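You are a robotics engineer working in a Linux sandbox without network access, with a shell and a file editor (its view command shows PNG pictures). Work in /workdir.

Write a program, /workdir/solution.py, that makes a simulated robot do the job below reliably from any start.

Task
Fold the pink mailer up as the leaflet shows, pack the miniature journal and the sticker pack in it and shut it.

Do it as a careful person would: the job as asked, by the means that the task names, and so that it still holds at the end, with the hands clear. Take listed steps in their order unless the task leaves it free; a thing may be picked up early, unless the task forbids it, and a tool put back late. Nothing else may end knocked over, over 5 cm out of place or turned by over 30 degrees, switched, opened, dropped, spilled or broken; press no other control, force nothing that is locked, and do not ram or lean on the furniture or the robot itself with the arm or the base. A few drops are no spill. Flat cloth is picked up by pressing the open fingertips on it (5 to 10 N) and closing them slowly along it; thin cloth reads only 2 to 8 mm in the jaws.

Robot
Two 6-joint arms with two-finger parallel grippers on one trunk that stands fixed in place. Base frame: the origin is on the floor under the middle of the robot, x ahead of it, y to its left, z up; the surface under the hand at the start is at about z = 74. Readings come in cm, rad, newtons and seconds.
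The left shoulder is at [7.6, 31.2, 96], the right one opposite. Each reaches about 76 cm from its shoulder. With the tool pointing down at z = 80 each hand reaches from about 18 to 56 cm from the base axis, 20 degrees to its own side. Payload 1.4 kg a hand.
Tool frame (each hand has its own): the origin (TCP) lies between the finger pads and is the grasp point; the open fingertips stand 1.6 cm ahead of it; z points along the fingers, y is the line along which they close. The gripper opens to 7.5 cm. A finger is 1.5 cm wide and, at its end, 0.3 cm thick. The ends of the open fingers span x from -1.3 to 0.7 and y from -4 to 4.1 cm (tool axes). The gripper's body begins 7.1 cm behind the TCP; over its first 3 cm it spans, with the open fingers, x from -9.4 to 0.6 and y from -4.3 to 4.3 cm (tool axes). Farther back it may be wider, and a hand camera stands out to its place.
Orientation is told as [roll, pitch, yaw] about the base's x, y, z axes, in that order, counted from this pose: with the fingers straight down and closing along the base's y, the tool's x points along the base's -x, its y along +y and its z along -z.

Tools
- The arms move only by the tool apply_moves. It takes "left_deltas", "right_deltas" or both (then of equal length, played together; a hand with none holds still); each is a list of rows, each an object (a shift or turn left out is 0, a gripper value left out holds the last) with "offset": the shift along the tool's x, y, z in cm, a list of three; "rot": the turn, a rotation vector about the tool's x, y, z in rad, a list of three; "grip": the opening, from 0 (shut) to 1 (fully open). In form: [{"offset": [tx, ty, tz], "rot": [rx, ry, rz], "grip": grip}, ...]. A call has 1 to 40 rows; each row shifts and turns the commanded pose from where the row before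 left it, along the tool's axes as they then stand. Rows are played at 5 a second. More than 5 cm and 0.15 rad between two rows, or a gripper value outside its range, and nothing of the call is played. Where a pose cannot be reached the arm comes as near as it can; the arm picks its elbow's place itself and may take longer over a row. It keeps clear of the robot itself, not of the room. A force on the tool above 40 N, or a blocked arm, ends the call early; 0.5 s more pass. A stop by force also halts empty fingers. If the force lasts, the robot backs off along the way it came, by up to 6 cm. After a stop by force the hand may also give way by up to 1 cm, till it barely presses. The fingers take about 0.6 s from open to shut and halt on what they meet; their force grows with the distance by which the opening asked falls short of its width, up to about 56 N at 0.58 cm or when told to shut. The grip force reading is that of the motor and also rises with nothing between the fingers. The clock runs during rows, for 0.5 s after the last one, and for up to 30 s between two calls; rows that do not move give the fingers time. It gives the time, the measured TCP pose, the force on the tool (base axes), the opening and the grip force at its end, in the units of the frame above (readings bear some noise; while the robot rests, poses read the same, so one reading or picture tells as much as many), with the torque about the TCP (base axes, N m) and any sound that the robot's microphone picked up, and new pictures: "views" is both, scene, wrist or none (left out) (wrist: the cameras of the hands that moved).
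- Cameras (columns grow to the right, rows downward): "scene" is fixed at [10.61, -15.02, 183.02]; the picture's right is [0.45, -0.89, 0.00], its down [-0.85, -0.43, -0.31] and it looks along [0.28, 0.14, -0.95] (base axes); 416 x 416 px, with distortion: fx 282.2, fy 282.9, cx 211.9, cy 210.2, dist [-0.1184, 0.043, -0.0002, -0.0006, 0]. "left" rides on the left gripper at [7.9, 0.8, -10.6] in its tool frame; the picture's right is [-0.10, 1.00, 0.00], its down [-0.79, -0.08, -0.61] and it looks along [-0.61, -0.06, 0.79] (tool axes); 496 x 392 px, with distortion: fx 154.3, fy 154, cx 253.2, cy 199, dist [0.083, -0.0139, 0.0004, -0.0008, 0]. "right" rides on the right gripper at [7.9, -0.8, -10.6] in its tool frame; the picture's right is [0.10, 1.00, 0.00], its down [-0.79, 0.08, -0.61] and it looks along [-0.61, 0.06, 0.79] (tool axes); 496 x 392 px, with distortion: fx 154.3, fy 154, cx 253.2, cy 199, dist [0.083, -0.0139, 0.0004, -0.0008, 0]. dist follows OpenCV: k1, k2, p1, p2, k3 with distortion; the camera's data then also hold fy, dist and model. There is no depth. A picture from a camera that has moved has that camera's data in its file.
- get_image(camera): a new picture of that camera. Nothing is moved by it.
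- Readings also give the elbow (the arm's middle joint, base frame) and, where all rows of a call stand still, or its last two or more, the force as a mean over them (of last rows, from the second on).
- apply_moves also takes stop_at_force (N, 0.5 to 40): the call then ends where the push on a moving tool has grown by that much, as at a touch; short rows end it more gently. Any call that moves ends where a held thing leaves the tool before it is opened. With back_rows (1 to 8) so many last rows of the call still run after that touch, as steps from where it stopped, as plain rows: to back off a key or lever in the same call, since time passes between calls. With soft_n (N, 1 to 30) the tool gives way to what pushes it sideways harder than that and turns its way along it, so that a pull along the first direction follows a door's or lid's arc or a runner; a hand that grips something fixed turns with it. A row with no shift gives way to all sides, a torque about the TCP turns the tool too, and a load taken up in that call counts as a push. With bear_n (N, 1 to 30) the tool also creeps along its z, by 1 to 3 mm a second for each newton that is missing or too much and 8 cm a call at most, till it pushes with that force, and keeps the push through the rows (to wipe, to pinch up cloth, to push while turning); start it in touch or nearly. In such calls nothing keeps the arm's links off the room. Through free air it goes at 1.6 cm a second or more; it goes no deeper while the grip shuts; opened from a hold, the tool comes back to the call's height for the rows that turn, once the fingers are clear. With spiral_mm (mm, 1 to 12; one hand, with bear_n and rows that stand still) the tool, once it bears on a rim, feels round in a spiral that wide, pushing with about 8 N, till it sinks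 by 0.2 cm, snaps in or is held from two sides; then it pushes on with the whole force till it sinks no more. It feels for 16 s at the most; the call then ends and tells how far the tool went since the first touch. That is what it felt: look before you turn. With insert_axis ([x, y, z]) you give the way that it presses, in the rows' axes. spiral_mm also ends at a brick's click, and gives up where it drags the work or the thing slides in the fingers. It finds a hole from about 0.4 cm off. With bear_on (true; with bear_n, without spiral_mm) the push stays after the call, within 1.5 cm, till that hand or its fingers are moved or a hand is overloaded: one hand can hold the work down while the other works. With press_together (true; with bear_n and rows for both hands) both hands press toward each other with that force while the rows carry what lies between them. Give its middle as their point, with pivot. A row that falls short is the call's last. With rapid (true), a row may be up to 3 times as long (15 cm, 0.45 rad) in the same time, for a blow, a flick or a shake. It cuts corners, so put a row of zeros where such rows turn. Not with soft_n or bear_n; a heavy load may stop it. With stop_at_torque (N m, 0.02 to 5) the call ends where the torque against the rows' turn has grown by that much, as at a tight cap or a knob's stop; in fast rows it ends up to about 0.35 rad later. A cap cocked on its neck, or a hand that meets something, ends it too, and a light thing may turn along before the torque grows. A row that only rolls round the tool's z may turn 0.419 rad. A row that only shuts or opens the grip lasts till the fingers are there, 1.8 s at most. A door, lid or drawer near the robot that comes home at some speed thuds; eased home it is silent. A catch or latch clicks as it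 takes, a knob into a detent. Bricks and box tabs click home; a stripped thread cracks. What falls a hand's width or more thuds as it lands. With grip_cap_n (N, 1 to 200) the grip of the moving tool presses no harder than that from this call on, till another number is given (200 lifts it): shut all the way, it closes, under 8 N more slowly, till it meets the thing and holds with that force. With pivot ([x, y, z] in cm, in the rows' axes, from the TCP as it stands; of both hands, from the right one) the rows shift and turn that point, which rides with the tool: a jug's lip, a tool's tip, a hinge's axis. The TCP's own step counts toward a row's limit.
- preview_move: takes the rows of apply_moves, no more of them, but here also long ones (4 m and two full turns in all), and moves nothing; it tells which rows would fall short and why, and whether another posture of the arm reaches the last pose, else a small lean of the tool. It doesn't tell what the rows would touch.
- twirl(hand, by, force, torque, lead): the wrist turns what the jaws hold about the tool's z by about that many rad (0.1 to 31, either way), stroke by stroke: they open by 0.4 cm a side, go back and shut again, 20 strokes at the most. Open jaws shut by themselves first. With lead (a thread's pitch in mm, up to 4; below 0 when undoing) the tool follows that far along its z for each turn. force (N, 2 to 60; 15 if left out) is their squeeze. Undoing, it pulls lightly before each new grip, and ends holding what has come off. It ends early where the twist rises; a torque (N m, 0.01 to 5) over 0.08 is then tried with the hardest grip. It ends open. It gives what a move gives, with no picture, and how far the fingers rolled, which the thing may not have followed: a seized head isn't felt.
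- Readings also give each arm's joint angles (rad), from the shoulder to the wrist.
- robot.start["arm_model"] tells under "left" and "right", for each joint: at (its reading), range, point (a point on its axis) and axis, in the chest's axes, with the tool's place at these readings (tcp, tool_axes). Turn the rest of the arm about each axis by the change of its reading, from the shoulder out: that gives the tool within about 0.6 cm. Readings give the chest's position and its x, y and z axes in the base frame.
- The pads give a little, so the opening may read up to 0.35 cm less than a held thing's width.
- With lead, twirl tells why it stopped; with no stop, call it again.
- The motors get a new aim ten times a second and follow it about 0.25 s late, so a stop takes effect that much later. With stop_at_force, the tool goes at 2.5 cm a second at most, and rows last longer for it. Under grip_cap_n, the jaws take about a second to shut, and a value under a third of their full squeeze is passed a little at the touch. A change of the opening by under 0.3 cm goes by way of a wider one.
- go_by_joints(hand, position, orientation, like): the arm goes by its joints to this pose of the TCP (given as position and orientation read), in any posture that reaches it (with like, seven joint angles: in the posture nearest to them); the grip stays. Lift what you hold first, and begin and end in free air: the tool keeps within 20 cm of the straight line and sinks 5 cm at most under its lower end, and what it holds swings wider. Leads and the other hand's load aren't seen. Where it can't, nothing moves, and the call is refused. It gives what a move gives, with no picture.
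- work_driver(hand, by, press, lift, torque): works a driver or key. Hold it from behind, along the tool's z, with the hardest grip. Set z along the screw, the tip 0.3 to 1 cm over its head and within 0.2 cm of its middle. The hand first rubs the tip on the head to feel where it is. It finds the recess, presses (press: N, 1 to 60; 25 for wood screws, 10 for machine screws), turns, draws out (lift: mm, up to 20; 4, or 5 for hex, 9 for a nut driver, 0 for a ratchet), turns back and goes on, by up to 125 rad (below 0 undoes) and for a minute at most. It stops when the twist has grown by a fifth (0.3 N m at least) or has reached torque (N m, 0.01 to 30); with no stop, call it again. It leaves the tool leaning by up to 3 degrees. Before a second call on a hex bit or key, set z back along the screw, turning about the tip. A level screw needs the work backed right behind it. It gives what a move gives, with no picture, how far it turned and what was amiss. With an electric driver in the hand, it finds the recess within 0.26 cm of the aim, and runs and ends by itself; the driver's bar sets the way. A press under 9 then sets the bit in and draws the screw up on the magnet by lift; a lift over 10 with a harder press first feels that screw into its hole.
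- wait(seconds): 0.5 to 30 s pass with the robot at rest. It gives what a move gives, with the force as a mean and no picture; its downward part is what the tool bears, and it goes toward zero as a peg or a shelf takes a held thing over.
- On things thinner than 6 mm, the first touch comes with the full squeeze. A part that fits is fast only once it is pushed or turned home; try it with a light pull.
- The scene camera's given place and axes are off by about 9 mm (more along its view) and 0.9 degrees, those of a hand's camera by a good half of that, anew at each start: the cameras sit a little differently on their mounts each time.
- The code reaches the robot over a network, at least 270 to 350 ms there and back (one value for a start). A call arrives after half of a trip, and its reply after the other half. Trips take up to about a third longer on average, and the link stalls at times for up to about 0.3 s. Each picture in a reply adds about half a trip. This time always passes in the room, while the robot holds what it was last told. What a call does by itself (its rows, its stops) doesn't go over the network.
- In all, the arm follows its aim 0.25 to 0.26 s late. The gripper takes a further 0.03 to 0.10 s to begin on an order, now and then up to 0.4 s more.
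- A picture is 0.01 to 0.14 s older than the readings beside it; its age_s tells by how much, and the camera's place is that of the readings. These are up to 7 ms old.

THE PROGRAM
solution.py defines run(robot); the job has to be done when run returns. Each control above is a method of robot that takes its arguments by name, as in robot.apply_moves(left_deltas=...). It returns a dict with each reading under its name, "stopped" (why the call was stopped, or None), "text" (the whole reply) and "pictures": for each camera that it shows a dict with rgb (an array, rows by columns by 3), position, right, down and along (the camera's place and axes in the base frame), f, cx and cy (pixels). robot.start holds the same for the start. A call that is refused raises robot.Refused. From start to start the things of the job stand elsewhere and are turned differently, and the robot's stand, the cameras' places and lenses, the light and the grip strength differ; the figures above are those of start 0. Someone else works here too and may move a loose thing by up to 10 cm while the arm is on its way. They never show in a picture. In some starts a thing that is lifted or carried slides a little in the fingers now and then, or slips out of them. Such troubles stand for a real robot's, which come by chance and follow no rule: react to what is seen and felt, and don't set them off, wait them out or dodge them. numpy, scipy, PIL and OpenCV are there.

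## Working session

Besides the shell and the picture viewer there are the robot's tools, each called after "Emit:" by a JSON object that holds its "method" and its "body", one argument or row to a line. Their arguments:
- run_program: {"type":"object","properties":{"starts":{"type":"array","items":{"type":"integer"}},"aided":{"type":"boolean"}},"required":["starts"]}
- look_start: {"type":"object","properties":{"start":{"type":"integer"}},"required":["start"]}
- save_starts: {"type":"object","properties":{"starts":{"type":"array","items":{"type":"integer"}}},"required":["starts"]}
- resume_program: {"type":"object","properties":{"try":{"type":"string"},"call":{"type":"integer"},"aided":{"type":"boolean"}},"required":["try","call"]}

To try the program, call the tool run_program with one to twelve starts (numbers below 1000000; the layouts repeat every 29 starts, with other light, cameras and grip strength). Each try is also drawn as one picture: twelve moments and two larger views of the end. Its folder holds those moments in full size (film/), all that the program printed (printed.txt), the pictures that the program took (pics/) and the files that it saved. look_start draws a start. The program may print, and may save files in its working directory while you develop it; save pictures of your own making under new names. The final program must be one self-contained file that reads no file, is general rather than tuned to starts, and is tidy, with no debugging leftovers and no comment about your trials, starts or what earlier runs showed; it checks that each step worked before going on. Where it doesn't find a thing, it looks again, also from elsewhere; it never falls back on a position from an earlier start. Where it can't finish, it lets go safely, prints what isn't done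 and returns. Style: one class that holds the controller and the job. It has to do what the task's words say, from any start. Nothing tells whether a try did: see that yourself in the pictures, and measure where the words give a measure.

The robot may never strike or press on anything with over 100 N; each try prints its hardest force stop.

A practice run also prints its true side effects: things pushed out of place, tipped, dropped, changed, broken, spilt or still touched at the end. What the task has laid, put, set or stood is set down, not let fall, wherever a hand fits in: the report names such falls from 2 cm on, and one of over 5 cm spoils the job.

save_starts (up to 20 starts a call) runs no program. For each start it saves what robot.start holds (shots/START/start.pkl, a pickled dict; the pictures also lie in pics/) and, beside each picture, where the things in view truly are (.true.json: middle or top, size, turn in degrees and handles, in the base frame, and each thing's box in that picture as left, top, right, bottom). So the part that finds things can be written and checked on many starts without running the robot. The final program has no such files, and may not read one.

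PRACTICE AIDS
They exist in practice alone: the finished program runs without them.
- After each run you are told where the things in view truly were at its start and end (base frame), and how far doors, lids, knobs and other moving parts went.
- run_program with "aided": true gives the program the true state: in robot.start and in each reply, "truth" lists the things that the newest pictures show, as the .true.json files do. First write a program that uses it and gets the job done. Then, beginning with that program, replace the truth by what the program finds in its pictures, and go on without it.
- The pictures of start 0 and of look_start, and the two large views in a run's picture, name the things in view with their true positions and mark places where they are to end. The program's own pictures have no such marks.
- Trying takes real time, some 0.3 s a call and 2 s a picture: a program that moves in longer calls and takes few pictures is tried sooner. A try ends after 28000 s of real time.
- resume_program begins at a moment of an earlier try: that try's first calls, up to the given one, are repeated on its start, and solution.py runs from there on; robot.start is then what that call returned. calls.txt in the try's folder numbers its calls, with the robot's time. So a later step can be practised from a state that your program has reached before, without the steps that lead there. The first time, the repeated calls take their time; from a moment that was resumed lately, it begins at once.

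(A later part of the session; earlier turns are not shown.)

```bash
cd /workdir; sed -i 's/| cut -c1/| sed -E "s\/a move ended early .stopped in \/\/; s\/: the force on the tool passed its limit at\/\/; s\/ \\(the readings are from after the stop\\)\/\/; s\/; the commanded pose is now the measured one.\/\/" | cut -c1/' dev/S; dev/S "TROUBLE|EXC|BADLOOK|CK (shut)|TEXT.*(force|thud)" 180
```

```text
== 089_start0
[230] EXC TypeError('wrap.<locals>.Dbg.play() takes 2 positional arguments but 3 were given') ['exp:3', 'go:64', 'attempt:105', 'build_side:702', 'seat_tabs:645', 'move:349', 'move
== 089_start3
[245] EXC TypeError('wrap.<locals>.Dbg.play() takes 2 positional arguments but 3 were given') ['exp:3', 'go:64', 'attempt:105', 'build_side:702', 'seat_tabs:645', 'move:349', 'move
== 089_start4
[234] EXC TypeError('wrap.<locals>.Dbg.play() takes 2 positional arguments but 3 were given') ['exp:3', 'go:64', 'attempt:105', 'build_side:702', 'seat_tabs:645', 'move:349', 'move
== 089_start5
[241] EXC TypeError('wrap.<locals>.Dbg.play() takes 2 positional arguments but 3 were given') ['exp:3', 'go:64', 'attempt:105', 'build_side:702', 'seat_tabs:645', 'move:349', 'move
== 089_start6
[77] TROUBLE the right hand cannot reach [ 41.8 -42.1  82. ] ['put_aside:299', 'rise:399']
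[106] TROUBLE the sticker pack is not to be seen lying flat ['put_aside:293', 'pick:258', 'seek_item:223']
[291] EXC TypeError('wrap.<locals>.Dbg.play() takes 2 positional arguments but 3 were given') ['exp:3', 'go:64', 'attempt:105', 'build_side:702', 'seat_tabs:645', 'move:349', 'move
[292] EXC TypeError('wrap.<locals>.Dbg.play() takes 2 positional arguments but 3 were given') ['away:53', 'let_go:604', 'move:349', 'move_both:352', 'play:59', 'play:253']
== 089_start9
[163] TROUBLE the blank's edge could not be lifted off the table ['start_walls:479', 'pinch_side:441']
[179] TROUBLE the blank's edge could not be lifted off the table ['start_walls:479', 'pinch_side:441']
[195] TROUBLE the blank's edge could not be lifted off the table ['start_walls:479', 'pinch_side:441']
[211] TROUBLE the blank's edge could not be lifted off the table ['start_walls:479', 'pinch_side:441']
[217] EXC AssertionError('start') ['exp:3', 'go:64']
```

```bash
cd /workdir; cat dev/core.py
```

```text
"""Folds the pink roll-end mailer, packs the journal and the sticker pack, and shuts it.

Lengths are in cm. The mailer's frame has its origin on the table under the middle of the
floor panel, x towards its right wall, y towards its lid and z up. A hand's pose is the
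pair (place of the shut fingertips, rotation of the tool).
"""
import re
from collections import namedtuple

import cv2
import numpy as np
from scipy.optimize import least_squares
from scipy.spatial.transform import Rotation

HANDS = ("left", "right")
JOINTS = [0, 1, 3, 4, 5, 6]
READY = [0.3, 0.6, 1.6, 0.6, 1.57, 0]
TIP = np.array([0.1, 0.0, 1.6])
FULL_OPENING = 7.5
FINGER_OUTLINE = np.array([[0.65, 0.165, 1.6], [0.69, 0.627, -1.07], [0.76, 2.24, -5.0]]) - TIP
JOINT_DRAG = np.array([0.0065, 0.006, 0.005, 0.014, 0.014, 0.016])
JOINT_DRAG_PER_LOAD = np.array([0, 0.0021, 0.003, 0.005, 0, 0])
JOINT_BIAS_PER_LOAD = np.array([0, -0.0003, -0.00055, -0.006, -0.01, 0])
JOINT_SCATTER = np.array([0.003, 0.006, 0.005, 0.009, 0.007, 0.008])
JOINT_STIFFNESS = np.array([80, 80, 80, 10, 10, 10])
JOINT_LAG = np.array([0, 0, 0, 0.5, 0.5, 0.5])
CARD = 0.17
AHEAD = -np.pi / 2
ITEMS = {"journal": np.array([5.4, 7.8, 1.8]), "sticker pack": np.array([5.0, 7.0, 1.6])}
CELL = 0.25
WIDE = (24, 12, 7, 4, 3)
TABLE = np.stack(np.meshgrid(np.arange(0, 92, CELL), np.arange(-72, 72, CELL), indexing="ij"), -1)

# A waypoint: the fingertips' place, the tool's rotation, the opening, and the force to exert there.
Stop = namedtuple("Stop", "place axes opening force", defaults=(None, np.zeros(3)))

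# An arm's error terms: joint zeros, sag, play, and a small twist at each joint and at the tool.
ARM_PRIOR = np.r_[[0] * 6, 0, 0, 0, 0.008, 0.015, 0, -0.002, -0.001, -0.001, -0.002, -0.003, -0.004, [0] * 42]
ARM_SPREAD = np.r_[0.012, 0.015, 0.015, 0.04, 0.04, 0.04, 0, 0.002, 0.002, 0.008, 0.008, 0, [0.0015] * 3, [0.0025] * 3,
                   ([0.1] * 3 + [0.004] * 3) * 6, [0.25] * 3, [0.01] * 3]
ARM = {"left": slice(0, 60), "right": slice(60, 120)}
BOX, FOLDS, SLACK = slice(120, 126), slice(126, 142), slice(142, 148)
PLACING = [120, 121, 125]


def blank_panels():
    """The die-cut: each panel's parent, hinge point, hinge axis and outline when flat."""
    def both(half):
        return half + [(-x, y) for x, y in half[::-1]]

    def mirrored(points, sx, sy=1):
        return [(sx * x, sy * y) for x, y in points][::sx * sy]

    ear = [(9.48, 6.2), (14.65, 6.2), (15.03, 6.6), (15.03, 10.05), (12.6, 11.4), (9.48, 11.62)]
    outer = [(9.82, -5.95), (15.72, -6.03), (15.72, 6.03), (9.82, 5.95)]
    top = [(15.72, -5.62), (16.4, -5.62), (16.4, 5.62), (15.72, 5.62)]
    inner = [(16.4, -5.6), (22.15, -5.33), (22.15, -4.2), (22.45, -4.0), (22.45, -2.2), (22.15, -2.0),
             (22.15, 2.0), (22.45, 2.2), (22.45, 4.0), (22.15, 4.2), (22.15, 5.33), (16.4, 5.6)]
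    wing = [(8.7, 12.1), (9.6, 12.2), (10.5, 12.65), (11.5, 13.55), (12.6, 15.0), (13.8, 16.95), (13.8, 20.95),
            (8.7, 22.7)]
    panels = {
        "floor": (None, (0, 0), (1, 0), both([(9.82, -5.9), (9.82, 5.9)])),
        "front": ("floor", (0, -5.9), (-1, 0),
                  both([(0.45, -10.8), (0.9, -11.15), (1.12, -11.8), (9.48, -11.8), (9.48, -5.9)])),
        "back": ("floor", (0, 5.9), (1, 0), both([(9.48, 5.9), (9.48, 11.8)])),
        "lid": ("back", (0, 11.8), (1, 0), both([(8.7, 11.8), (8.7, 23.25)])),
        "tuck": ("lid", (0, 23.25), (1, 0), both([(8.33, 23.25), (8.33, 27.0), (8.0, 27.95), (7.35, 28.55), (6.4, 28.8)])),
    }
    for side, s in (("left", -1), ("right", 1)):
        panels[side + " front ear"] = ("front", (s * 9.48, 0), (0, -s), mirrored(ear, s, -1))
        panels[side + " back ear"] = ("back", (s * 9.48, 0), (0, -s), mirrored(ear, s))
        panels[side + " outer"] = ("floor", (s * 9.82, 0), (0, -s), mirrored(outer, s))
        panels[side + " top"] = (side + " outer", (s * 15.72, 0), (0, -s), mirrored(top, s))
        panels[side + " inner"] = (side + " top", (s * 16.4, 0), (0, -s), mirrored(inner, s))
        panels[side + " wing"] = ("lid", (s * 8.7, 0), (0, -s), mirrored(wing, s))
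    return {name: (parent, np.array([*point, 0.1]), np.array([*axis, 0.0]), np.array(outline))
            for name, (parent, point, axis, outline) in panels.items()}


PANELS = blank_panels()
NAMES = list(PANELS)


def turn(vector):
    return cv2.Rodrigues(np.asarray(vector, float))[0]


def turn_of(matrix):
    return Rotation.from_matrix(matrix).as_rotvec()


def unit(v):
    v = np.asarray(v, float)
    return v / (np.linalg.norm(v, axis=-1, keepdims=True) + 1e-12)


def tool_axes(fingers, camera_side):
    """The tool's rotation with its fingers along one direction and its camera towards another."""
    z = unit(fingers)
    y = unit(np.cross(z, camera_side))
    return np.column_stack([np.cross(y, z), y, z])


def project(picture, camera, points):
    """Pixels of points for a camera pose (place, rotation), and which of them are in the picture."""
    local = (points - camera[0]) @ camera[1]
    depth = np.maximum(local[..., 2], 0.3)
    x, y = local[..., 0] / depth, local[..., 1] / depth
    seen = (local[..., 2] > 1) & (x * x + y * y < 3.6)
    r2 = np.minimum(x * x + y * y, 3.6)
    k1, k2, p1, p2, k3 = picture.get("dist", np.zeros(5))
    radial = 1 + r2 * (k1 + r2 * (k2 + r2 * k3))
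    u = picture["f"] * (x * radial + 2 * p1 * x * y + p2 * (r2 + 2 * x * x)) + picture["cx"]
    v = picture.get("fy", picture["f"]) * (y * radial + p1 * (r2 + 2 * y * y) + 2 * p2 * x * y) + picture["cy"]
    rows, columns = picture["rgb"].shape[:2]
    return np.stack([u, v], -1), seen & (u > 3) & (v > 3) & (u < columns - 4) & (v < rows - 4)


def sample(image, pixels):
    grid = np.atleast_3d(pixels.reshape(-1, pixels.shape[-2], 2)).astype(np.float32)
    values = cv2.remap(np.asarray(image, np.float32), grid, None, cv2.INTER_LINEAR, borderMode=cv2.BORDER_REPLICATE)
    return values.reshape(pixels.shape[:-1] + image.shape[2:])


def chroma(rgb):
    """How magenta colours are, which warm or cool light leaves alone, and how warm they are."""
    red, green, blue = np.moveaxis(np.log(np.asarray(rgb, np.float32) + 4), -1, 0)
    return red + blue - 2 * green, red - blue


class Trouble(Exception):
    """A step that did not work."""


class Core:
    def __init__(self, robot):
        self.robot = robot
        self.now = robot.start
        self.chain = {hand: self.read_chain(hand) for hand in HANDS}
        self.state = np.r_[ARM_PRIOR, ARM_PRIOR, 42, 0, 74, 0, 0, -np.pi / 2, np.zeros(22)]
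        self.cov = np.diag(np.r_[ARM_SPREAD, ARM_SPREAD, 3, 3, 0.5, 0.002, 0.002, 0.2, np.zeros(22)] ** 2)
        self.aim = {hand: self.joints(hand) for hand in HANDS}
        self.sent = {hand: self.forward(hand, self.aim[hand])[:2] for hand in HANDS}
        self.heading = {hand: np.zeros(6) for hand in HANDS}
        self.trim = {hand: np.zeros(6) for hand in HANDS}
        self.force = {hand: np.zeros(3) for hand in HANDS}
        self.behind = {hand: False for hand in HANDS}
        self.servo = {hand: np.tile([1.0, 0], (6, 1)) for hand in HANDS}
        self.servo_cov = {hand: np.tile(np.diag([0.15, 0.004]) ** 2, (6, 1, 1)) for hand in HANDS}
        self.opening = {hand: FULL_OPENING for hand in HANDS}
        self.card_warmth = {hand: 0.3 for hand in HANDS}
        self.told_mount = {hand: self.given_mount(hand) for hand in HANDS}
        self.mount = dict(self.told_mount)
        self.sounds, self.carrying, self.failures = [], None, 0
        self.items, self.room, self.edge, self.bench = {}, np.full(TABLE.shape[:2], 99.0), 20, np.array([40, 0, AHEAD])
        self.build_blank()

    # ---------------------------------------------------------------- arm model

    def read_chain(self, hand):
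        model, chest = self.robot.start["arm_model"][hand], np.array(self.now["chest position"])
        axes = Rotation.from_matrix(np.array(model["tool_axes"]).T).as_matrix()
        return dict(at=np.array(model["at"])[JOINTS], range=np.array(model["range"])[JOINTS],
                    point=np.array(model["point"])[JOINTS] + chest, axis=unit(np.array(model["axis"])[JOINTS]),
                    tip=np.array(model["tcp"]) + chest + axes @ TIP, axes=axes)

    def forward(self, hand, q, twists=None):
        """Fingertip place, tool rotation, Jacobian and link frames at joint angles q."""
        chain = self.chain[hand]
        R, t, frames = np.eye(3), np.zeros(3), []
        for i, point in enumerate([*chain["point"], chain["tip"]]):
            step = turn(chain["axis"][i] * (q[i] - chain["at"][i])) if i < 6 else np.eye(3)
            frames.append((R @ point + t, R))
            if twists is not None:
                step, t = turn(twists[i, 3:]) @ step, t + R @ twists[i, :3]
            t, R = t + R @ (point - step @ point), R @ step
        tip = R @ chain["tip"] + t
        axes = np.array([frame[1] @ axis for frame, axis in zip(frames, chain["axis"])])
        levers = tip - np.array([frame[0] for frame in frames[:6]])
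        return tip, R @ chain["axes"], np.vstack([np.cross(axes, levers).T, axes.T]), frames

    def gravity(self, hand, q):
        """The torque (N m) that the links' weight puts on each joint."""
        tip, R, jacobian, frames = self.forward(hand, q)
        at = np.array([frame[0] for frame in frames[:6]])
        masses = np.array([0, 1.47, 0.98, 0.47, 0.4, 0.6])
        middles = np.array([at[0], (at[1] + at[2]) / 2, (at[2] + at[3]) / 2, 0.3 * at[3] + 0.7 * at[4], at[5],
                            tip + R @ [-4.5, 0, -11.6]])
        moments = np.cumsum((masses[:, None] * middles)[::-1], 0)[::-1] - np.cumsum(masses[::-1])[::-1, None] * at
        return (np.cross(moments, [0, 0, -0.0981]) * jacobian[3:].T).sum(1)

    def true_forward(self, hand, q, terms=None, heading=None):
        """As forward, but where the hand truly is when the motors read q."""
        terms = self.state[ARM[hand]] if terms is None else terms
        heading = self.heading[hand] if heading is None else heading
        bent = q + terms[:6] + terms[6:12] * self.gravity(hand, q) + terms[12:18] * heading
        return self.forward(hand, bent, terms[18:].reshape(7, 6))

    def solve(self, hand, pose, q, twists=None):
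        q = np.array(q, float)
        for _ in range(40):
            tip, R, jacobian, _ = self.forward(hand, q, twists)
            miss = np.r_[pose[0] - tip, 20 * turn_of(pose[1] @ R.T)]
            if np.abs(miss).max() < 0.003:
                return q
            jacobian[3:] *= 20
            step = np.linalg.solve(jacobian.T @ jacobian + 0.02 * np.eye(6), jacobian.T @ miss)
            q += step / max(1, np.abs(step).max() / 0.4)
        return None

    def inverse(self, hand, pose, q=None):
        """Motor angles that truly bring the hand to a pose, or None where it is out of reach."""
        terms, limits = self.state[ARM[hand]], self.chain[hand]["range"]
        q = self.solve(hand, pose, self.aim[hand] if q is None else q, terms[18:].reshape(7, 6))
        if q is None:
            return None
        q = q - terms[:6] - terms[6:12] * self.gravity(hand, q)
        return q if np.all((q > limits[:, 0] + 0.06) & (q < limits[:, 1] - 0.06)) else None

    def read_pose(self, hand):
        R = Rotation.from_euler("xyz", self.now[hand + "_orientation"]).as_matrix() @ np.diag([-1.0, 1, -1])
        return np.array(self.now[hand + "_position"]) + R @ TIP, R

    def joints(self, hand):
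        return np.array(self.now[hand + "_joint angles"])[JOINTS]

    def where(self, hand):
        return self.true_forward(hand, self.joints(hand))[:2]

    def aimed(self, hand):
        return self.true_forward(hand, self.aim[hand], heading=np.zeros(6))[:2]

    def width(self, hand):
        return self.now[hand + "_width"]

    # ---------------------------------------------------------------- motion

    def play(self, tracks, resumes=3, **options):
        """Plays rows of (motor angles, opening, force) for one or both hands."""
        count, done = max(map(len, tracks.values())), 0
        while done < count or any(self.behind[hand] for hand in tracks):
            rows, first = {hand + "_deltas": [] for hand in tracks}, done
            for _ in range(40):
                if done < count or any(self.behind[hand] for hand in tracks):
                    for hand, track in tracks.items():
                        this, following = track[min(done, len(track) - 1)], track[min(done + 1, len(track) - 1)]
                        rows[hand + "_deltas"].append(self.row(hand, this[0] + JOINT_LAG * (following[0] - this[0]), *this[1:]))
                    done += 1
            self.now = self.robot.apply_moves(**rows, **options)
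            self.sounds += re.findall("click|thud", str(self.now.get("heard")))
            reason = self.now["stopped"] or "".join(f"{key}: {value}" for key, value in self.now.items() if "out of reach" in key)
            if reason:
                return self.play(self.rows_left(tracks, first, reason, resumes), resumes - 1, **options)

    def rows_left(self, tracks, first, reason, resumes):
        """What remains to play after a stop that did no harm: card leaving open jaws, or a jolt of a resting hand."""
        resting = {hand: [(self.aim[hand], self.opening[hand], self.force[hand] * share) for share in (0, 0.3, 0.7, 1)]
                   for hand in HANDS if hand not in tracks}
        for hand in HANDS if self.now["stopped"] else tracks:
            self.aim[hand], self.behind[hand], self.force[hand] = self.joints(hand), False, np.zeros(3)
            self.sent[hand] = self.forward(hand, self.aim[hand])[:2]
        stop = re.search(r"stopped in row (\d+) \((\w+) hand", reason)
        if not (stop and resumes and stop[2] != self.carrying and ("left the tool" in reason or stop[2] in resting)):
            for hand in resting if self.now["stopped"] else tracks:
                self.anchor(hand)
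            raise Trouble(f"a move ended early ({reason})")
        rests = {hand: track[min(first + int(stop[1]), len(track)) - 1:] for hand, track in tracks.items()}
        return {hand: rest[:1] * 3 + rest for hand, rest in rests.items()} | resting

    def lead(self, hand):
        """How far the motors must be told beyond their aim, against friction, weight and play."""
        load = self.gravity(hand, self.aim[hand])
        scale, bias = self.servo[hand].T
        drag = (JOINT_DRAG + JOINT_DRAG_PER_LOAD * np.abs(load)) * scale - self.state[ARM[hand]][12:18]
        jacobian = self.forward(hand, self.aim[hand])[2]
        push = self.force[hand] @ jacobian[:3] / 100 / JOINT_STIFFNESS
        push /= max(1, np.linalg.norm(jacobian[3:] @ push) / 0.38)
        return drag * self.heading[hand] + JOINT_BIAS_PER_LOAD * load + bias + self.trim[hand] + push

    def learn_servo(self, hand):
        """Refines each joint's friction and bias by what a move through free air has left."""
        drag = (JOINT_DRAG + JOINT_DRAG_PER_LOAD * np.abs(self.gravity(hand, self.aim[hand]))) * self.heading[hand]
< truncated lines 284-500 >
...a, points)
        along = project(picture, camera, points + 0.02 * tangents)[0] - pixels
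        out = project(picture, camera, points + 0.02 * outward)[0] - pixels
        normals = unit(along[:, ::-1] * [1, -1])
        return pixels, normals * np.sign((normals * out).sum(1))[:, None], seen

    def finger_edges(self, width):
        points, tangents, outward = [], [], []
        for side in (1, -1):
            for a, b in zip(FINGER_OUTLINE, FINGER_OUTLINE[1:]):
                for share in np.linspace(0.12, 0.88, 10):
                    points.append((a + (b - a) * share + [0, width / 2, 0]) * [1, side, 1])
                    tangents.append(unit(b - a) * [1, side, 1])
                    outward.append([0, side, 0])
        if width < 0.1:
            points, tangents, outward = points + [FINGER_OUTLINE[0] * [1, 0, 1]] * 3, tangents + [[0, 1, 0]] * 3, outward + [[0, 0, 1]] * 3
        return np.array(points), np.array(tangents), np.array(outward)

    def fit_mount(self, hand, pictures):
        """Places a hand's camera by where its pictures show the fingers."""
        place, axes = self.mount[hand]
        edges = [self.finger_edges(picture["width"]) for picture in pictures]
        reds = [np.log(cv2.GaussianBlur(picture["rgb"][..., 0].astype(np.float32), (0, 0), 0.7) + 10) for picture in pictures]
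        shifts = np.mgrid[-1:1.01:0.125, -1.5:1.51:0.125, -3:3.01:0.25].reshape(3, -1).T @ axes.T
        score = 0
        for picture, red, edge in zip(pictures, reds, edges):
            normals = self.edge_normals(picture, (place, axes), *edge)[1]
            pixels = project(picture, (place, axes), edge[0] - shifts[:, None])[0]
            score += np.minimum(sample(red, pixels + 1.5 * normals) - sample(red, pixels - 1.5 * normals), 0.7).sum(1)
        x = np.r_[shifts[np.argmax(score)], 0, 0, 0]

        def mounted(x):
            return turn(0.006 * x[3:]) @ (place + x[:3]), turn(0.006 * x[3:]) @ axes

        def misses(x):
            return np.concatenate([((project(picture, mounted(x), points)[0] - found) * normals).sum(1)
                                   for picture, points, found, normals in matches] + [x[3:]])

        for _ in range(3):
            matches, offsets = [], np.arange(-3, 3.1, 0.5)
            for picture, edge in zip(pictures, edges):
                pixels, normals, _ = self.edge_normals(picture, mounted(x), *edge)
                profile = sample(picture["rgb"][..., 0], pixels[:, None] + offsets[:, None] * normals[:, None])
                rise = np.maximum(np.diff(profile, axis=1), 0) ** 2
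                found = pixels + normals * (rise @ (offsets[:-1] + 0.25) / (rise.sum(1) + 1e-6))[:, None]
                clear = profile[:, -1] - profile[:, 0] > 15
                matches.append((picture, edge[0][clear], found[clear], normals[clear]))
            x = least_squares(misses, x, loss="cauchy", f_scale=0.4).x
        self.mount[hand] = mounted(x)
        return np.median(np.abs(misses(x)))

    # ---------------------------------------------------------------- tracking the mailer

    def edge_geometry(self, state, eye):
        """The edge points as the outline of card of some thickness, with their tangents and outward directions."""
        poses = self.panel_poses(state)
        t, R = poses[0][self.edge_owners], poses[1][self.edge_owners]
        points = np.einsum("nij,nj->ni", R, self.edge_points) + t
        tangents = np.einsum("nij,nj->ni", R, self.edge_tangents)
        outward = unit(np.cross(tangents, points - eye))
        outward *= np.sign((outward * np.cross(tangents, R[:, :, 2])).sum(1))[:, None]
        points += outward * np.abs((outward * R[:, :, 2]).sum(1))[:, None] * CARD / 2
        return poses, points, tangents, outward

    def match_edges(self, picture, state, reach):
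        """Finds, within reach pixels of where the model puts it, the outline of the card."""
        camera = self.camera(picture, state)
        poses, points, tangents, outward = self.edge_geometry(state, camera[0])
        pixels, normals, seen = self.edge_normals(picture, camera, points, tangents, outward)
        seen &= ~self.behind_gripper(picture, camera, points)
        rays = points - camera[0]
        pixel = np.linalg.norm(rays, axis=1, keepdims=True) / picture["f"]
        for gap in (1.0, 3.5):
            seen &= self.first_hit(poses, camera[0], rays + gap * pixel * outward)[0] < 0
        seen &= self.first_hit(poses, camera[0], rays - (CARD / 2 + 2 * pixel) * outward)[0] >= 0
        index = np.flatnonzero(seen)
        if len(index) == 0:
            return index, pixels[index], normals[index], index
        offsets = np.arange(-reach - 3, reach + 3.01, 0.5)
        colours = sample(picture["rgb"], pixels[index, None] + offsets[:, None] * normals[index, None])
        pink = self.pinkness(colours, picture["hand"])
        drop = (pink[:, :-12] + pink[:, 2:-10] + pink[:, 4:-8] - pink[:, 8:-4] - pink[:, 10:-2] - pink[:, 12:]) / 3
        best, each = np.argmax(drop - 0.25 * np.abs(offsets[6:-6]) / reach, 1), np.arange(len(index))
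        window = colours[each[:, None], best[:, None] + np.arange(13)]
        inside, outside = window[:, :2].mean(1), window[:, -2:].mean(1)
        hidden = (chroma(outside)[1] < self.card_warmth[picture["hand"]] + 0.12) & (outside[:, 0] < 0.55 * inside[:, 0])
        contrast = inside - outside * ((inside * outside).sum(1) / ((outside ** 2).sum(1) + 1))[:, None]
        share = ((window - outside[:, None]) * contrast[:, None]).sum(2) / (((inside - outside) * contrast).sum(1)[:, None] + 1e-3)
        found = pixels[index] + normals[index] * (offsets[best] + 0.5 * np.clip(share, -0.2, 1.2).sum(1) - 0.25)[:, None]
        good = (drop[each, best] > 0.45) & ~hidden
        return index[good], found[good], normals[index][good], index

    def edge_jacobian(self, picture, state, index, normals):
        """Pixels of the edge points, and how they move along their normals with each term of the state."""
        hand, camera = picture["hand"], self.camera(picture, state)
        poses, points, _, _ = self.edge_geometry(state, camera[0])
        points = points[index]
        pixels = project(picture, camera, points)[0]
        pull = np.column_stack([((project(picture, camera, points + 0.01 * axis)[0] - pixels) * normals).sum(1) * 100
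                                for axis in np.eye(3)])
        H = np.zeros((len(index), len(state)))
        H[:, BOX] = np.hstack([pull, np.cross(points - poses[0][0], pull)])
        for k, (_, point, axis, _) in enumerate(PANELS.values()):
            if k:
                swing = np.cross(poses[1][k] @ axis, points - poses[0][k] - poses[1][k] @ point)
                H[:, FOLDS.start + k - 1] = (swing * pull).sum(1) * self.hangs_on[self.edge_owners[index], k]
        tip, _, jacobian, frames = self.true_forward(hand, picture["q"], state[ARM[hand]], picture["heading"])
        H[:, SLACK] = -np.hstack([pull, np.cross(points - tip, pull)])
        twists = [np.block([[R, np.cross(R.T, tip - point).T], [np.zeros((3, 3)), R]]) for point, R in frames]
        H[:, ARM[hand]] = H[:, SLACK] @ np.hstack([jacobian, jacobian * self.gravity(hand, picture["q"]),
                                                   jacobian * picture["heading"], *twists])
        return pixels, H

    def track(self, picture, reaches=(12, 7, 4, 3), need=0.4, guess=None):
        """Refines arms, mailer and folds by one picture; tells what share of the outline was where it should be."""
        for index, spread in zip(range(SLACK.start, SLACK.stop), [0.07] * 3 + [0.003] * 3):
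            self.doubt(index, spread, 0)
        state, identity = self.state.copy() if guess is None else guess, np.eye(len(self.state))
        for reach in reaches:
            index, found, normals, sought = self.match_edges(picture, state, reach)
            if len(index) < 12:
                return 0.0
            for scale in (reach, reach / 2, reach / 4):
                pixels, H = self.edge_jacobian(picture, state, index, normals)
                miss = ((found - pixels) * normals).sum(1)
                weighted = H.T / (1 + (miss / scale) ** 2) / max(1.2, reach / 3) ** 2
                cov = np.linalg.solve(identity + self.cov @ weighted @ H, self.cov)
                state = self.state + cov @ weighted @ (miss + H @ (state - self.state))
        share = np.sum(np.abs(miss) < 1.5) / len(sought)
        picture.update(state=state.copy(), found=found[np.abs(miss) < 1.5])
        if share > need:
            self.state, self.cov = state, (cov + cov.T) / 2
            self.state[SLACK] = 0
        return share

    def search(self, picture):
        """A coarse guess of the state: each doubtful term in turn is set where the card best covers what is pink."""
        pink, camera = self.pinkness(cv2.GaussianBlur(picture["rgb"], (0, 0), 1), picture["hand"]), self.camera(picture)
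        lit = picture["rgb"][..., 0] > 0.3 * np.average(picture["rgb"][..., 0], weights=pink + 1e-6)
        evidence, guess, spreads = (2 * pink - 1) * np.where(lit, 1, 0.15), self.state.copy(), np.sqrt(np.abs(self.cov.diagonal()))

        def score(index, value):
            guess[index], mask = value, np.zeros(pink.shape, np.uint8)
            for panel, (t, R) in enumerate(zip(*self.panel_poses(guess))):
                outline = project(picture, camera, self.edge_points[self.edge_owners == panel] @ R.T + t)[0]
                cv2.fillPoly(mask, [np.round(outline).astype(np.int32)], 1)
            return evidence[mask > 0].sum() - 15 * ((value - self.state[index]) / spreads[index]) ** 2

        for scale in (2.5, 1.5, 0.6):
            for index in [*range(FOLDS.start, FOLDS.stop), *PLACING]:
                if spreads[index] > (0.06 if index > PLACING[1] else 0.7):
                    guess[index] = max(guess[index] + scale * spreads[index] * np.linspace(-1, 1, 13), key=lambda value: score(index, value))
        return guess

    def on_blank(self, points, placing):
        """Which spots of the table the flat blank covers when it lies at a placing (x, y, yaw)."""
        local = (points - placing[:2]) @ turn([0, 0, placing[2]])[:2, :2]
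        cell = np.clip((local + [25, 15]) * 20 + 0.5, 0, [999, 919]).astype(int)
        return self.panel_map[cell[..., 1], cell[..., 0]] >= 0

    def guess_blank(self, picture):
        """The likeliest placings of the flat blank anywhere on the table; also learns its colour in this camera."""
        colours, seen = self.top_view(picture)
        magenta, warmth = chroma(colours)
        pink = seen & (magenta > 0.15)
        evidence, around = (2.0 * pink - seen)[::4, ::4].astype(np.float32), np.moveaxis(np.mgrid[-30:31, -30:31], 0, -1)
        yaws, guesses = AHEAD + np.radians(np.arange(-180, 180, 4)), []
        scores = np.array([cv2.filter2D(evidence, -1, self.on_blank(around, [0, 0, yaw]).astype(np.float32),
                                        borderType=cv2.BORDER_CONSTANT) for yaw in yaws])
        while len(guesses) < 3 and scores.max() > 300:
            k, *cell = np.unravel_index(scores.argmax(), scores.shape)
            guesses.append(np.r_[TABLE[::4, ::4][tuple(cell)], np.unwrap([self.state[BOX][5], yaws[k]])[1]])
            scores[np.cos(yaws - yaws[k]) > 0.85] = 0
        if guesses:
            self.card_warmth[picture["hand"]] = np.median(warmth[pink & self.on_blank(TABLE, guesses[0])])
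        return guesses

    def find_blank(self, picture):
        for placing in self.guess_blank(picture):
            guess = self.state.copy()
            guess[PLACING] = placing
            if self.track(picture, WIDE, 0.55, guess) > 0.55:
                return True
        return False

    def item_cells(self, picture, name):
        """The table's cells that a picture shows in an item's colour, where they lie thickest."""
        colours, seen = self.top_view(picture)
        magenta, warmth = chroma(colours)
        warmth -= self.card_warmth[picture["hand"]]
        teal, yellow = (magenta + warmth < -0.4) & (magenta < 0), (magenta < -0.45) & (warmth > 0.3)
        mask = (seen & (colours[..., 1] > 15) & (teal if name == "journal" else yellow)).astype(np.float32)
        mask *= cv2.blur(mask, (7, 7)) > 0.18
        thickest = TABLE.reshape(-1, 2)[cv2.GaussianBlur(mask, (0, 0), 3 / CELL).argmax()]
        return TABLE[(mask > 0) & (np.linalg.norm(TABLE - thickest, axis=2) < 8)]

    def find_item(self, picture, name, foot=0.0):
        """The placing (x, y, yaw) of an item that lies flat, and by how much its outline misses; or None."""
        cells, eye = self.item_cells(picture, name), self.camera(picture)[0] - [0, 0, self.state[BOX][2]]
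        if len(cells) * CELL ** 2 < 7:
            return None
        corners = np.array([[x, y, z] for x in (-0.5, 0.5) for y in (-0.5, 0.5) for z in (0, 1)]) * ITEMS[name]
        directions = np.array([turn([0, 0, angle])[:2, 0] for angle in np.radians(np.arange(0, 360, 10))]).T

        def misses(placing):
            rays = corners @ turn([0, 0, placing[2]]).T + [*placing[:2], foot] - eye
            beyond = (eye - rays * eye[2] / rays[:, 2:])[:, :2] @ directions - (cells @ directions).max(0)
            top, whole = beyond[1::2].max(0), beyond.max(0)
            return 0.8 * np.clip(0, top, whole) + 0.2 * whole

        fit = min((least_squares(misses, [*cells.mean(0), yaw], loss="soft_l1", f_scale=0.3) for yaw in (0, 0.8, 1.6, 2.4)),
                  key=lambda fit: fit.cost)
        return fit.x, np.sqrt(np.mean(fit.fun ** 2))

    def map_table(self, pictures):
        """Finds the table's near edge, and for each of its cells how far it is to the things that stand at the back."""
        views, bare, warm = 0, 0, 0
        for picture in pictures:
            colours, seen = self.top_view(picture)
            magenta, warmth = chroma(colours)
            warmth -= self.card_warmth[picture["hand"]]
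            views, bare, warm = views + seen, bare + (seen & (magenta < 0.05) & (warmth > 0.22)), warm + seen * warmth
        blank = self.on_blank(TABLE, self.state[PLACING])
        warm = np.where((views > 0) & ~blank, warm / np.maximum(views, 1), np.nan)
        x, slope, y = np.mgrid[14:42:0.5, -0.2:0.201:0.01, -55:55:1]
        cells = (np.stack([y, x + slope * y], -1) - TABLE[0, 0, ::-1]) / CELL
        steps = np.nansum(np.clip(sample(warm, cells + [0, 4]) - sample(warm, cells - [0, 4]), -0.25, 0.25), -1)
        self.edge = x[..., 0].flat[steps.argmax()] if steps.max() > 8 else 20
        taken = (bare < 0.3 * views) & (TABLE[..., 0] > 48) & ~blank
        for placing in self.items.values():
            taken &= np.linalg.norm(TABLE - placing[:2], axis=2) > 6
        taken = cv2.morphologyEx(taken.astype(np.uint8), cv2.MORPH_OPEN, np.ones((11, 11)))
        self.room = cv2.distanceTransform(1 - taken, cv2.DIST_L2, 5) * CELL

    def room_at(self, points):
        return sample(self.room, (points[..., :2] - TABLE[0, 0])[..., ::-1] / CELL)
```

```bash
cd /workdir; cat dev/dbg.py dev/ex.py; cat dev/F dev/X dev/S dev/R; cat solution.py
```

```text
"""Development wrapper: logs calls, pictures with model overlay, and checkpoints for resume."""
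import os
os.environ['OMP_NUM_THREADS']='1';os.environ['OPENBLAS_NUM_THREADS']='1'
import pickle,time,traceback,numpy as np,cv2
np.set_printoptions(precision=2,suppress=True,linewidth=200)
SH={'front wall':'F','back wall':'B','lid':'lid','tuck flap':'tuck'}
for s in ('left','right'):
    for a,b in (('front ear','fe'),('back ear','be'),('outer wall','o'),('wall top','t'),('inner wall','i'),('lid wing','w')): SH[s+' '+a]=s[0].upper()+b
FULL={'F':'front','B':'back','lid':'lid','tuck':'tuck',**{a[0].upper()+b:a+' '+c for a in ('left','right') for b,c in dict(fe='front ear',be='back ear',o='outer',t='top',i='inner',w='wing').items()}}
def V(v,d=1): return '('+' '.join(f'{a:.{d}f}' for a in v)+')'
class Rob:
    def __init__(s,r):
        s.r=r;s.start=r.start;s.Refused=r.Refused;s.n=0;s.f=open('log.txt','w');s.truth={};s.calls=[];s.fresh={};s.note(r.start)
    def say(s,*a): print(f'[{s.n}]',*a,file=s.f,flush=True)
    def note(s,r):
        s.fresh={t['name']:t for t in r.get('truth') or []};s.truth.update(s.fresh)
    def __getattr__(s,name):
        def f(**k):
            r=getattr(s.r,name)(**k);s.n+=1;s.note(r)
            s.calls.append((name,k,{a:b for a,b in r.items() if a not in('pictures','text')}))
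            for l in r['text'].split('\n'):
                if l and not l.startswith(('time','left_','right_','chest','left joints','right joints','pictures','taken','stops so far')): s.say('TEXT',l[:250])
            return r
        return f
def caller():
    F=[f for f in traceback.extract_stack() if 'dbg.py' not in f.filename and f.name not in('move','grip','swing','move_both','<lambda>','<genexpr>','<listcomp>')]
    return f'{F[-1].name}:{F[-1].lineno}'
def wrap(M,Base):
    class Dbg(Base):
        def __init__(s,robot,ck=None):
            robot=Rob(robot);s.t0=time.time();os.makedirs('ov',exist_ok=True);robot.say('BEGIN',time.strftime('%X'))
            if ck:
                d=pickle.load(open(ck,'rb'));robot.n=d.pop('_n');robot.start=d.pop('_start');now=robot.r.start
                Base.__init__(s,robot);s.__dict__.update(d)
                if 'left_position' in now: s.now=now
            else: Base.__init__(s,robot)
            pickle.dump(robot.start,open('start.pkl','wb'));s.shown={}
        def say(s,*a): s.robot.say(*a)
        def ck(s,name):
            d={k:v for k,v in s.__dict__.items() if k not in('robot','t0','look','panel_map','edge_points','edge_tangents','edge_owners')};d['_n']=s.robot.n;d['_start']=s.robot.start
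            pickle.dump(d,open(f'ck_{name}.pkl','wb'));s.shown={};s.say('CK',name,'t',s.now['time'],'real',round(time.time()-s.t0),s.news())
        def news(s):
            "what the truth says that has changed"
            T=s.robot.fresh;o=[]
            for n,k in (('pink mailer','M'),('miniature journal','J'),('sticker pack','P')):
                if n in T:
                    m=T[n];v=np.r_[m['centre'],m['yaw'],m['tilt']]
                    if k not in s.shown or (np.abs(v-s.shown[k])>[.25,.25,.25,1.5,1.5]).any(): s.shown[k]=v;o.append(k+V(v-[0,0,74,0,0]))
            for a,b in SH.items():
                t=T.get('pink mailer '+a)
                if t and abs(t['now']-s.shown.get(b,0))>2.4: s.shown[b]=t['now'];o.append(f"{b}={t['now']:.0f}")
            return ' '.join(o)
        def tr(s,label=''): s.shown={};s.say(label,'TRUE',s.news())
        def hs(s,h):
            p=s.in_box(s.where(h))[0];e=p-s.in_box(s.aimed(h))[0];f=s.box_pose()[1].T@s.felt(h)
            return h[0].upper()+V(p)+(' e'+V(e) if np.abs(e).max()>.3 else '')+(' f'+V(f,0) if np.abs(f).max()>1.5 else '')+f" w{s.width(h):.2f}/{s.now[h+'_finger_force']:.1f}"
        def st(s,h,label=''): s.say(label,s.hs(h))
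        def play(s,tracks,**k):
            try: Base.play(s,tracks,**k)
            finally: s.say('.',caller(),*[s.hs(h) for h in tracks],'|',s.news())
        def dwell(s,*a): Base.dwell(s,*a);s.say('. dwell |',s.news())
        def ests(s,state=None):
            st=s.state if state is None else state
            return V([*st[M.BOX][:3]-[0,0,74],np.degrees(st[M.BOX][5])])+' '+' '.join(f'{k}={np.degrees(st[M.FOLDS][M.NAMES.index(n)-1]):.0f}~{np.degrees(np.sqrt(v)):.0f}' for k,n in FULL.items() if (v:=s.cov[M.FOLDS,M.FOLDS].diagonal()[M.NAMES.index(n)-1])>0)
        def est(s): s.say('EST',s.ests())
        def overlay(s,p,label='',state=None):
            im=cv2.resize(p['rgb'][...,::-1],None,fx=2,fy=2,interpolation=cv2.INTER_CUBIC);im=cv2.LUT(im,(255*(np.arange(256)/255)**.75).astype(np.uint8))
            if state is not None:
                cam=s.camera(p,state);poses,P,_,_=s.edge_geometry(state,cam[0]);uv,ok=M.project(p,cam,P)
                ok&=s.first_hit(poses,cam[0],P-cam[0])[1]>.97
                for u in uv[ok]: cv2.circle(im,tuple(int(a) for a in u*2+1),1,(255,255,0),-1)
                for u in p.get('found',[]): cv2.circle(im,tuple(int(a) for a in u*2+1),2,(0,255,0),-1)
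            if p['rgb'].shape[0]!=p['rgb'].shape[1]: im=cv2.rotate(im,cv2.ROTATE_180)
            cv2.imwrite(f"ov/{p.get('n',s.robot.n):04d}{p.get('hand','s')[0]}{label}.jpg",im)
        def pre(s): return s.state.copy(),s.cov.astype(np.float32),dict(s.mount),dict(s.card_warmth)
        def snap(s,h):
            p=Base.snap(s,h);p['n']=s.robot.n;p['truth']=s.robot.fresh;s.overlay(p);pickle.dump((p,s.pre()),open(f"ov/{p['n']:04d}.pkl",'wb'));return p
        def fit_mount(s,h,P): r=Base.fit_mount(s,h,P);s.say('mount',round(r,2),s.mount[h][0]+M.TIP);return r
        def find_item(s,p,name,*a):
            r=Base.find_item(s,p,name,*a);t=p['truth'].get('miniature journal' if name=='journal' else name)
            s.say('item',caller(),p['n'],name[0],r and (V([*r[0][:2],np.degrees(r[0][2])%180]),round(float(r[1]),2)),t and V([*t['centre'][:2],t['yaw']%180]));return r
        def track(s,p,*a,**k):
            pre=s.pre();r=Base.track(s,p,*a,**k);s.overlay(p,'',p.get('state',s.state));pickle.dump((p,pre),open(f"ov/{p['n']:04d}.pkl",'wb'))
            s.say('track',caller(),p['hand'][0],round(float(r),2),s.ests(),'|',s.news());return r
        def inspect(s,*a,**k):
            r=Base.inspect(s,*a,**k);bad={}
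            for a_,b in SH.items():
                t=s.robot.fresh.get('pink mailer '+a_)
                if t and b in('F','B','lid','tuck') and abs(t['now']-s.fold(FULL[b]))>10: bad[FULL[b]]=t['now']
            if bad:
                s.say('BADLOOK',bad)
                if getattr(s,'helped',0):
                    for n,v in bad.items(): s.expect(n,v,3)
                    r=Base.inspect(s,*a,**k)
            return r
        def see(s,label,*cams):
            for c in cams or ('left','right'):
                p=Base.snap(s,c) if c!='scene' else s.robot.get_image(camera=c)['pictures'][c];s.overlay(p,'_'+label)
            s.tr(label)
        def withdraw(s):
            import sys;e=sys.exc_info()[1];s.say('TROUBLE',e,[f'{f.name}:{f.lineno}' for f in traceback.extract_tb(e.__traceback__) if 'job' in f.filename][1:]);s.tr();Base.withdraw(s)
        def guard(s,*F):
          for f in F:
            try: f(s)
            except Exception as e: s.say('EXC',repr(e)[:300],[f'{f.name}:{f.lineno}' for f in traceback.extract_tb(e.__traceback__)][1:])
          pickle.dump(s.robot.calls,open('calls.pkl','wb'));s.say('END t',s.now['time'],'real',round(time.time()-s.t0),time.strftime('%X'))
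    return Dbg
import dbg,core
from job import *
D=dbg.wrap(core,Job); A=np.array; rad=np.radians
def lean(deg,toward):
    t=unit(toward); return A([t[0]*np.sin(rad(deg)),t[1]*np.sin(rad(deg)),-np.cos(rad(deg))])
PARK={'left':Stop(A([30,38,96.]),tool_axes([.2,0,-1],[-1,0,0])),'right':Stop(A([30,-36,96.]),tool_axes([.2,0,-1],[-1,0,0]))}
def calib(s):
    m=s.robot.truth['pink mailer'];s.state[BOX]=[m['centre'][0]+.5,m['centre'][1]-.5,74,0,0,rad(m['yaw'])]
    s.swing(PARK); rng=np.random.default_rng(0)
    for h,sg in (('left',1),('right',-1)):
        c=s.at([0,5,0],np.eye(3))[0];k=0
        az=np.arctan2(c[1]-30*sg,c[0]-6);d=A([np.cos(az),np.sin(az),0])
        s.swing({h:Stop(c-10*d+[0,0,7],tool_axes(lean(0,d),-d))});P=[]
        for w in (7.5,4,0): s.grip(h,w);P.append(s.snap(h))
        s.say('mount',s.fit_mount(h,P),s.mount[h][0]+TIP)
        s.track(P[-1],(30,20,12,7,4,3))
        while k<14:
            p=c+[rng.uniform(-14,8),rng.uniform(-6,22)*sg,rng.uniform(6,16)];az=np.arctan2(p[1]-30*sg,p[0]-6)
            R=turn([0,0,az])@turn([rng.uniform(-.7,.7),rng.uniform(-.9,.5),0])@turn([0,0,rng.uniform(-1.6,1.6)])@np.diag([-1.,1,-1])
            q=s.inverse(h,(p,R))
            if q is None or q[2]<.5: continue
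            cam=p+R@s.mount[h][0];d=R@[-.3,0,.95];hit=cam+d*(74-cam[2])/d[2]
            if np.linalg.norm(hit-c)>13 or min(s.forward(h,s.aim[h]+(q-s.aim[h])*u)[0][2] for u in np.linspace(0,1,10))<78: continue
            s.swing({h:Stop(p,R)});s.track(s.snap(h),(30,20,12,7,4,3) if k<4 else (12,7,4,3));k+=1;s.st(h)
        s.swing({h:PARK[h]})
    s.cov[:120]=0;s.cov[:,:120]=0;s.tr();s.ck('cal')

def sync(s):
    m=s.robot.truth['pink mailer'];s.state[BOX][:2]=A(m['centre'][:2])+[.34,-.07];s.state[BOX][5]=rad(m['yaw']+.2)
def ang(s,*n): return [s.robot.truth['pink mailer '+a]['now'] for b in n for a in dbg.SH if dbg.SH[a]==b]
def fing(p,R,w,out):
    "tip place that puts the pad of the finger on the `out` side at p"
    return A(p,float)-R[:,1]*np.sign(R[:,1]@out)*w/2

FULL={'F':'front','B':'back','lid':'lid','tuck':'tuck',**{a[0].upper()+b:a+' '+c for a in HANDS for b,c in dict(fe='front ear',be='back ear',o='outer',t='top',i='inner',w='wing').items()}}
def setf(s,sp=0,**k):
    for n,a in k.items(): s.expect(FULL[n],a,sp)
TRAY=dict(F=90,Lfe=90,Lbe=90,Rfe=90,Rbe=90,Lo=90,Lt=87,Li=93,Ro=90,Rt=87,Ri=93)
def est(s): s.say('EST',s.state[BOX][:2],np.degrees(s.state[BOX][5]).round(1),' '.join(f'{k}={s.fold(n):.0f}' for k,n in FULL.items() if s.cov[FOLDS,FOLDS].diagonal()[NAMES.index(n)-1]>0))

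def cheat(s):
    "after each look, take the truth"
    old=s.look
    def look(*a,**k):
        old(*a,**k);sync(s)
        for a,b in dbg.SH.items():
            t=s.robot.fresh.get('pink mailer '+a)
            if t: s.state[FOLDS][NAMES.index(FULL[b])-1]=rad(t['now'])
    s.look=look

def away(s):
    "ends with the cameras turned from the mailer"
    s.carrying=False;[s.let_go(h) for h in HANDS if s.width(h)>.08 and s.opening[h]<2];[s.rise(h,13) for h in HANDS if s.where(h)[0][2]<80];s.swing({h:s.parked(h) for h in HANDS});s.swing({h:s.over(h,[24,-42*SIDE[h],20],(0,0,-80)) for h in HANDS})

def begin(s):
    s.survey();s.ck('survey')
    for h,n in zip(HANDS,ITEMS): s.put_aside(h,n)
    s.ck('aside');s.square_up();s.ck('square');s.calibrate();s.ck('cal')

NM='survey asideJ asideP cal start front back sideL sideR packJ packP tuck wingL wingR shut'.split()
def go(s,a='survey',b='shut'):
    "runs the steps from a to b; a checkpoint is named for the step that it follows"
    for n,(_,*st) in list(zip(NM,s.steps()))[NM.index(a):NM.index(b)+1]:
        assert s.attempt(*st),n
        s.ck(n)
#!/usr/bin/env bash
# F (experiment body on stdin): full run
(echo "import sys; sys.path.insert(0,'/workdir/dev')
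from ex import *"; cat; echo "def run(robot): D(robot).guard(exp,away)") > /workdir/solution.py
#!/usr/bin/env bash
# X run ck  (experiment body on stdin)
(echo "import sys; sys.path.insert(0,'/workdir/dev')
from ex import *"; cat; echo "def run(robot): D(robot,'/workdir/runs/$1/ck_$2.pkl').guard(exp$3)") > /workdir/solution.py
#!/usr/bin/env bash
# S [pattern] : summary of the last batch
N=$(ls -d /workdir/runs/*|tail -1|sed 's/_start.*//'); for r in ${N}_*; do echo "== ${r##*/}"; grep -E "${1:-CK|EXC|END|TEXT}" $r/log.txt | sed -E "s/ (F|Lbe|Lfe|Lo|Lt|Li|Rbe|Rfe|Ro|Rt|Ri)=(8[4-9]|9[0-5])\b//g" | sed -E "s/a move ended early .stopped in //; s/: the force on the tool passed its limit at//; s/ \(the readings are from after the stop\)//; s/; the commanded pose is now the measured one.//" | cut -c1-${2:-170}; done
#!/usr/bin/env bash
# R run from to [drop]
sed -n "/$2/,/$3/p" /workdir/runs/$1/log.txt | sed "1!{/$3/q}" | grep -Ev " (rise|away|inspect):[0-9]+ [LR]\(|${4:-^$}" | sed -E "s/ (Lbe|Lfe|Lo|Lt|Li|Rbe|Rfe|Ro|Rt|Ri)=[0-9]+~0//g; s/ (Lbe|Lfe|Lo|Rbe|Rfe|Ro)=(8[6-9]|9[0-4])\b//g; /CK/s/ real.*//; s/ w0.00\/[0-9.]+//g; s/ \| $//; s/ \. / /; s/-0\b([^.])/0\1/g" | cut -c1-${W:-150}
import sys; sys.path.insert(0,'/workdir/dev')
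from ex import *
def exp(s): go(s)
def run(robot): D(robot).guard(exp,away)
```

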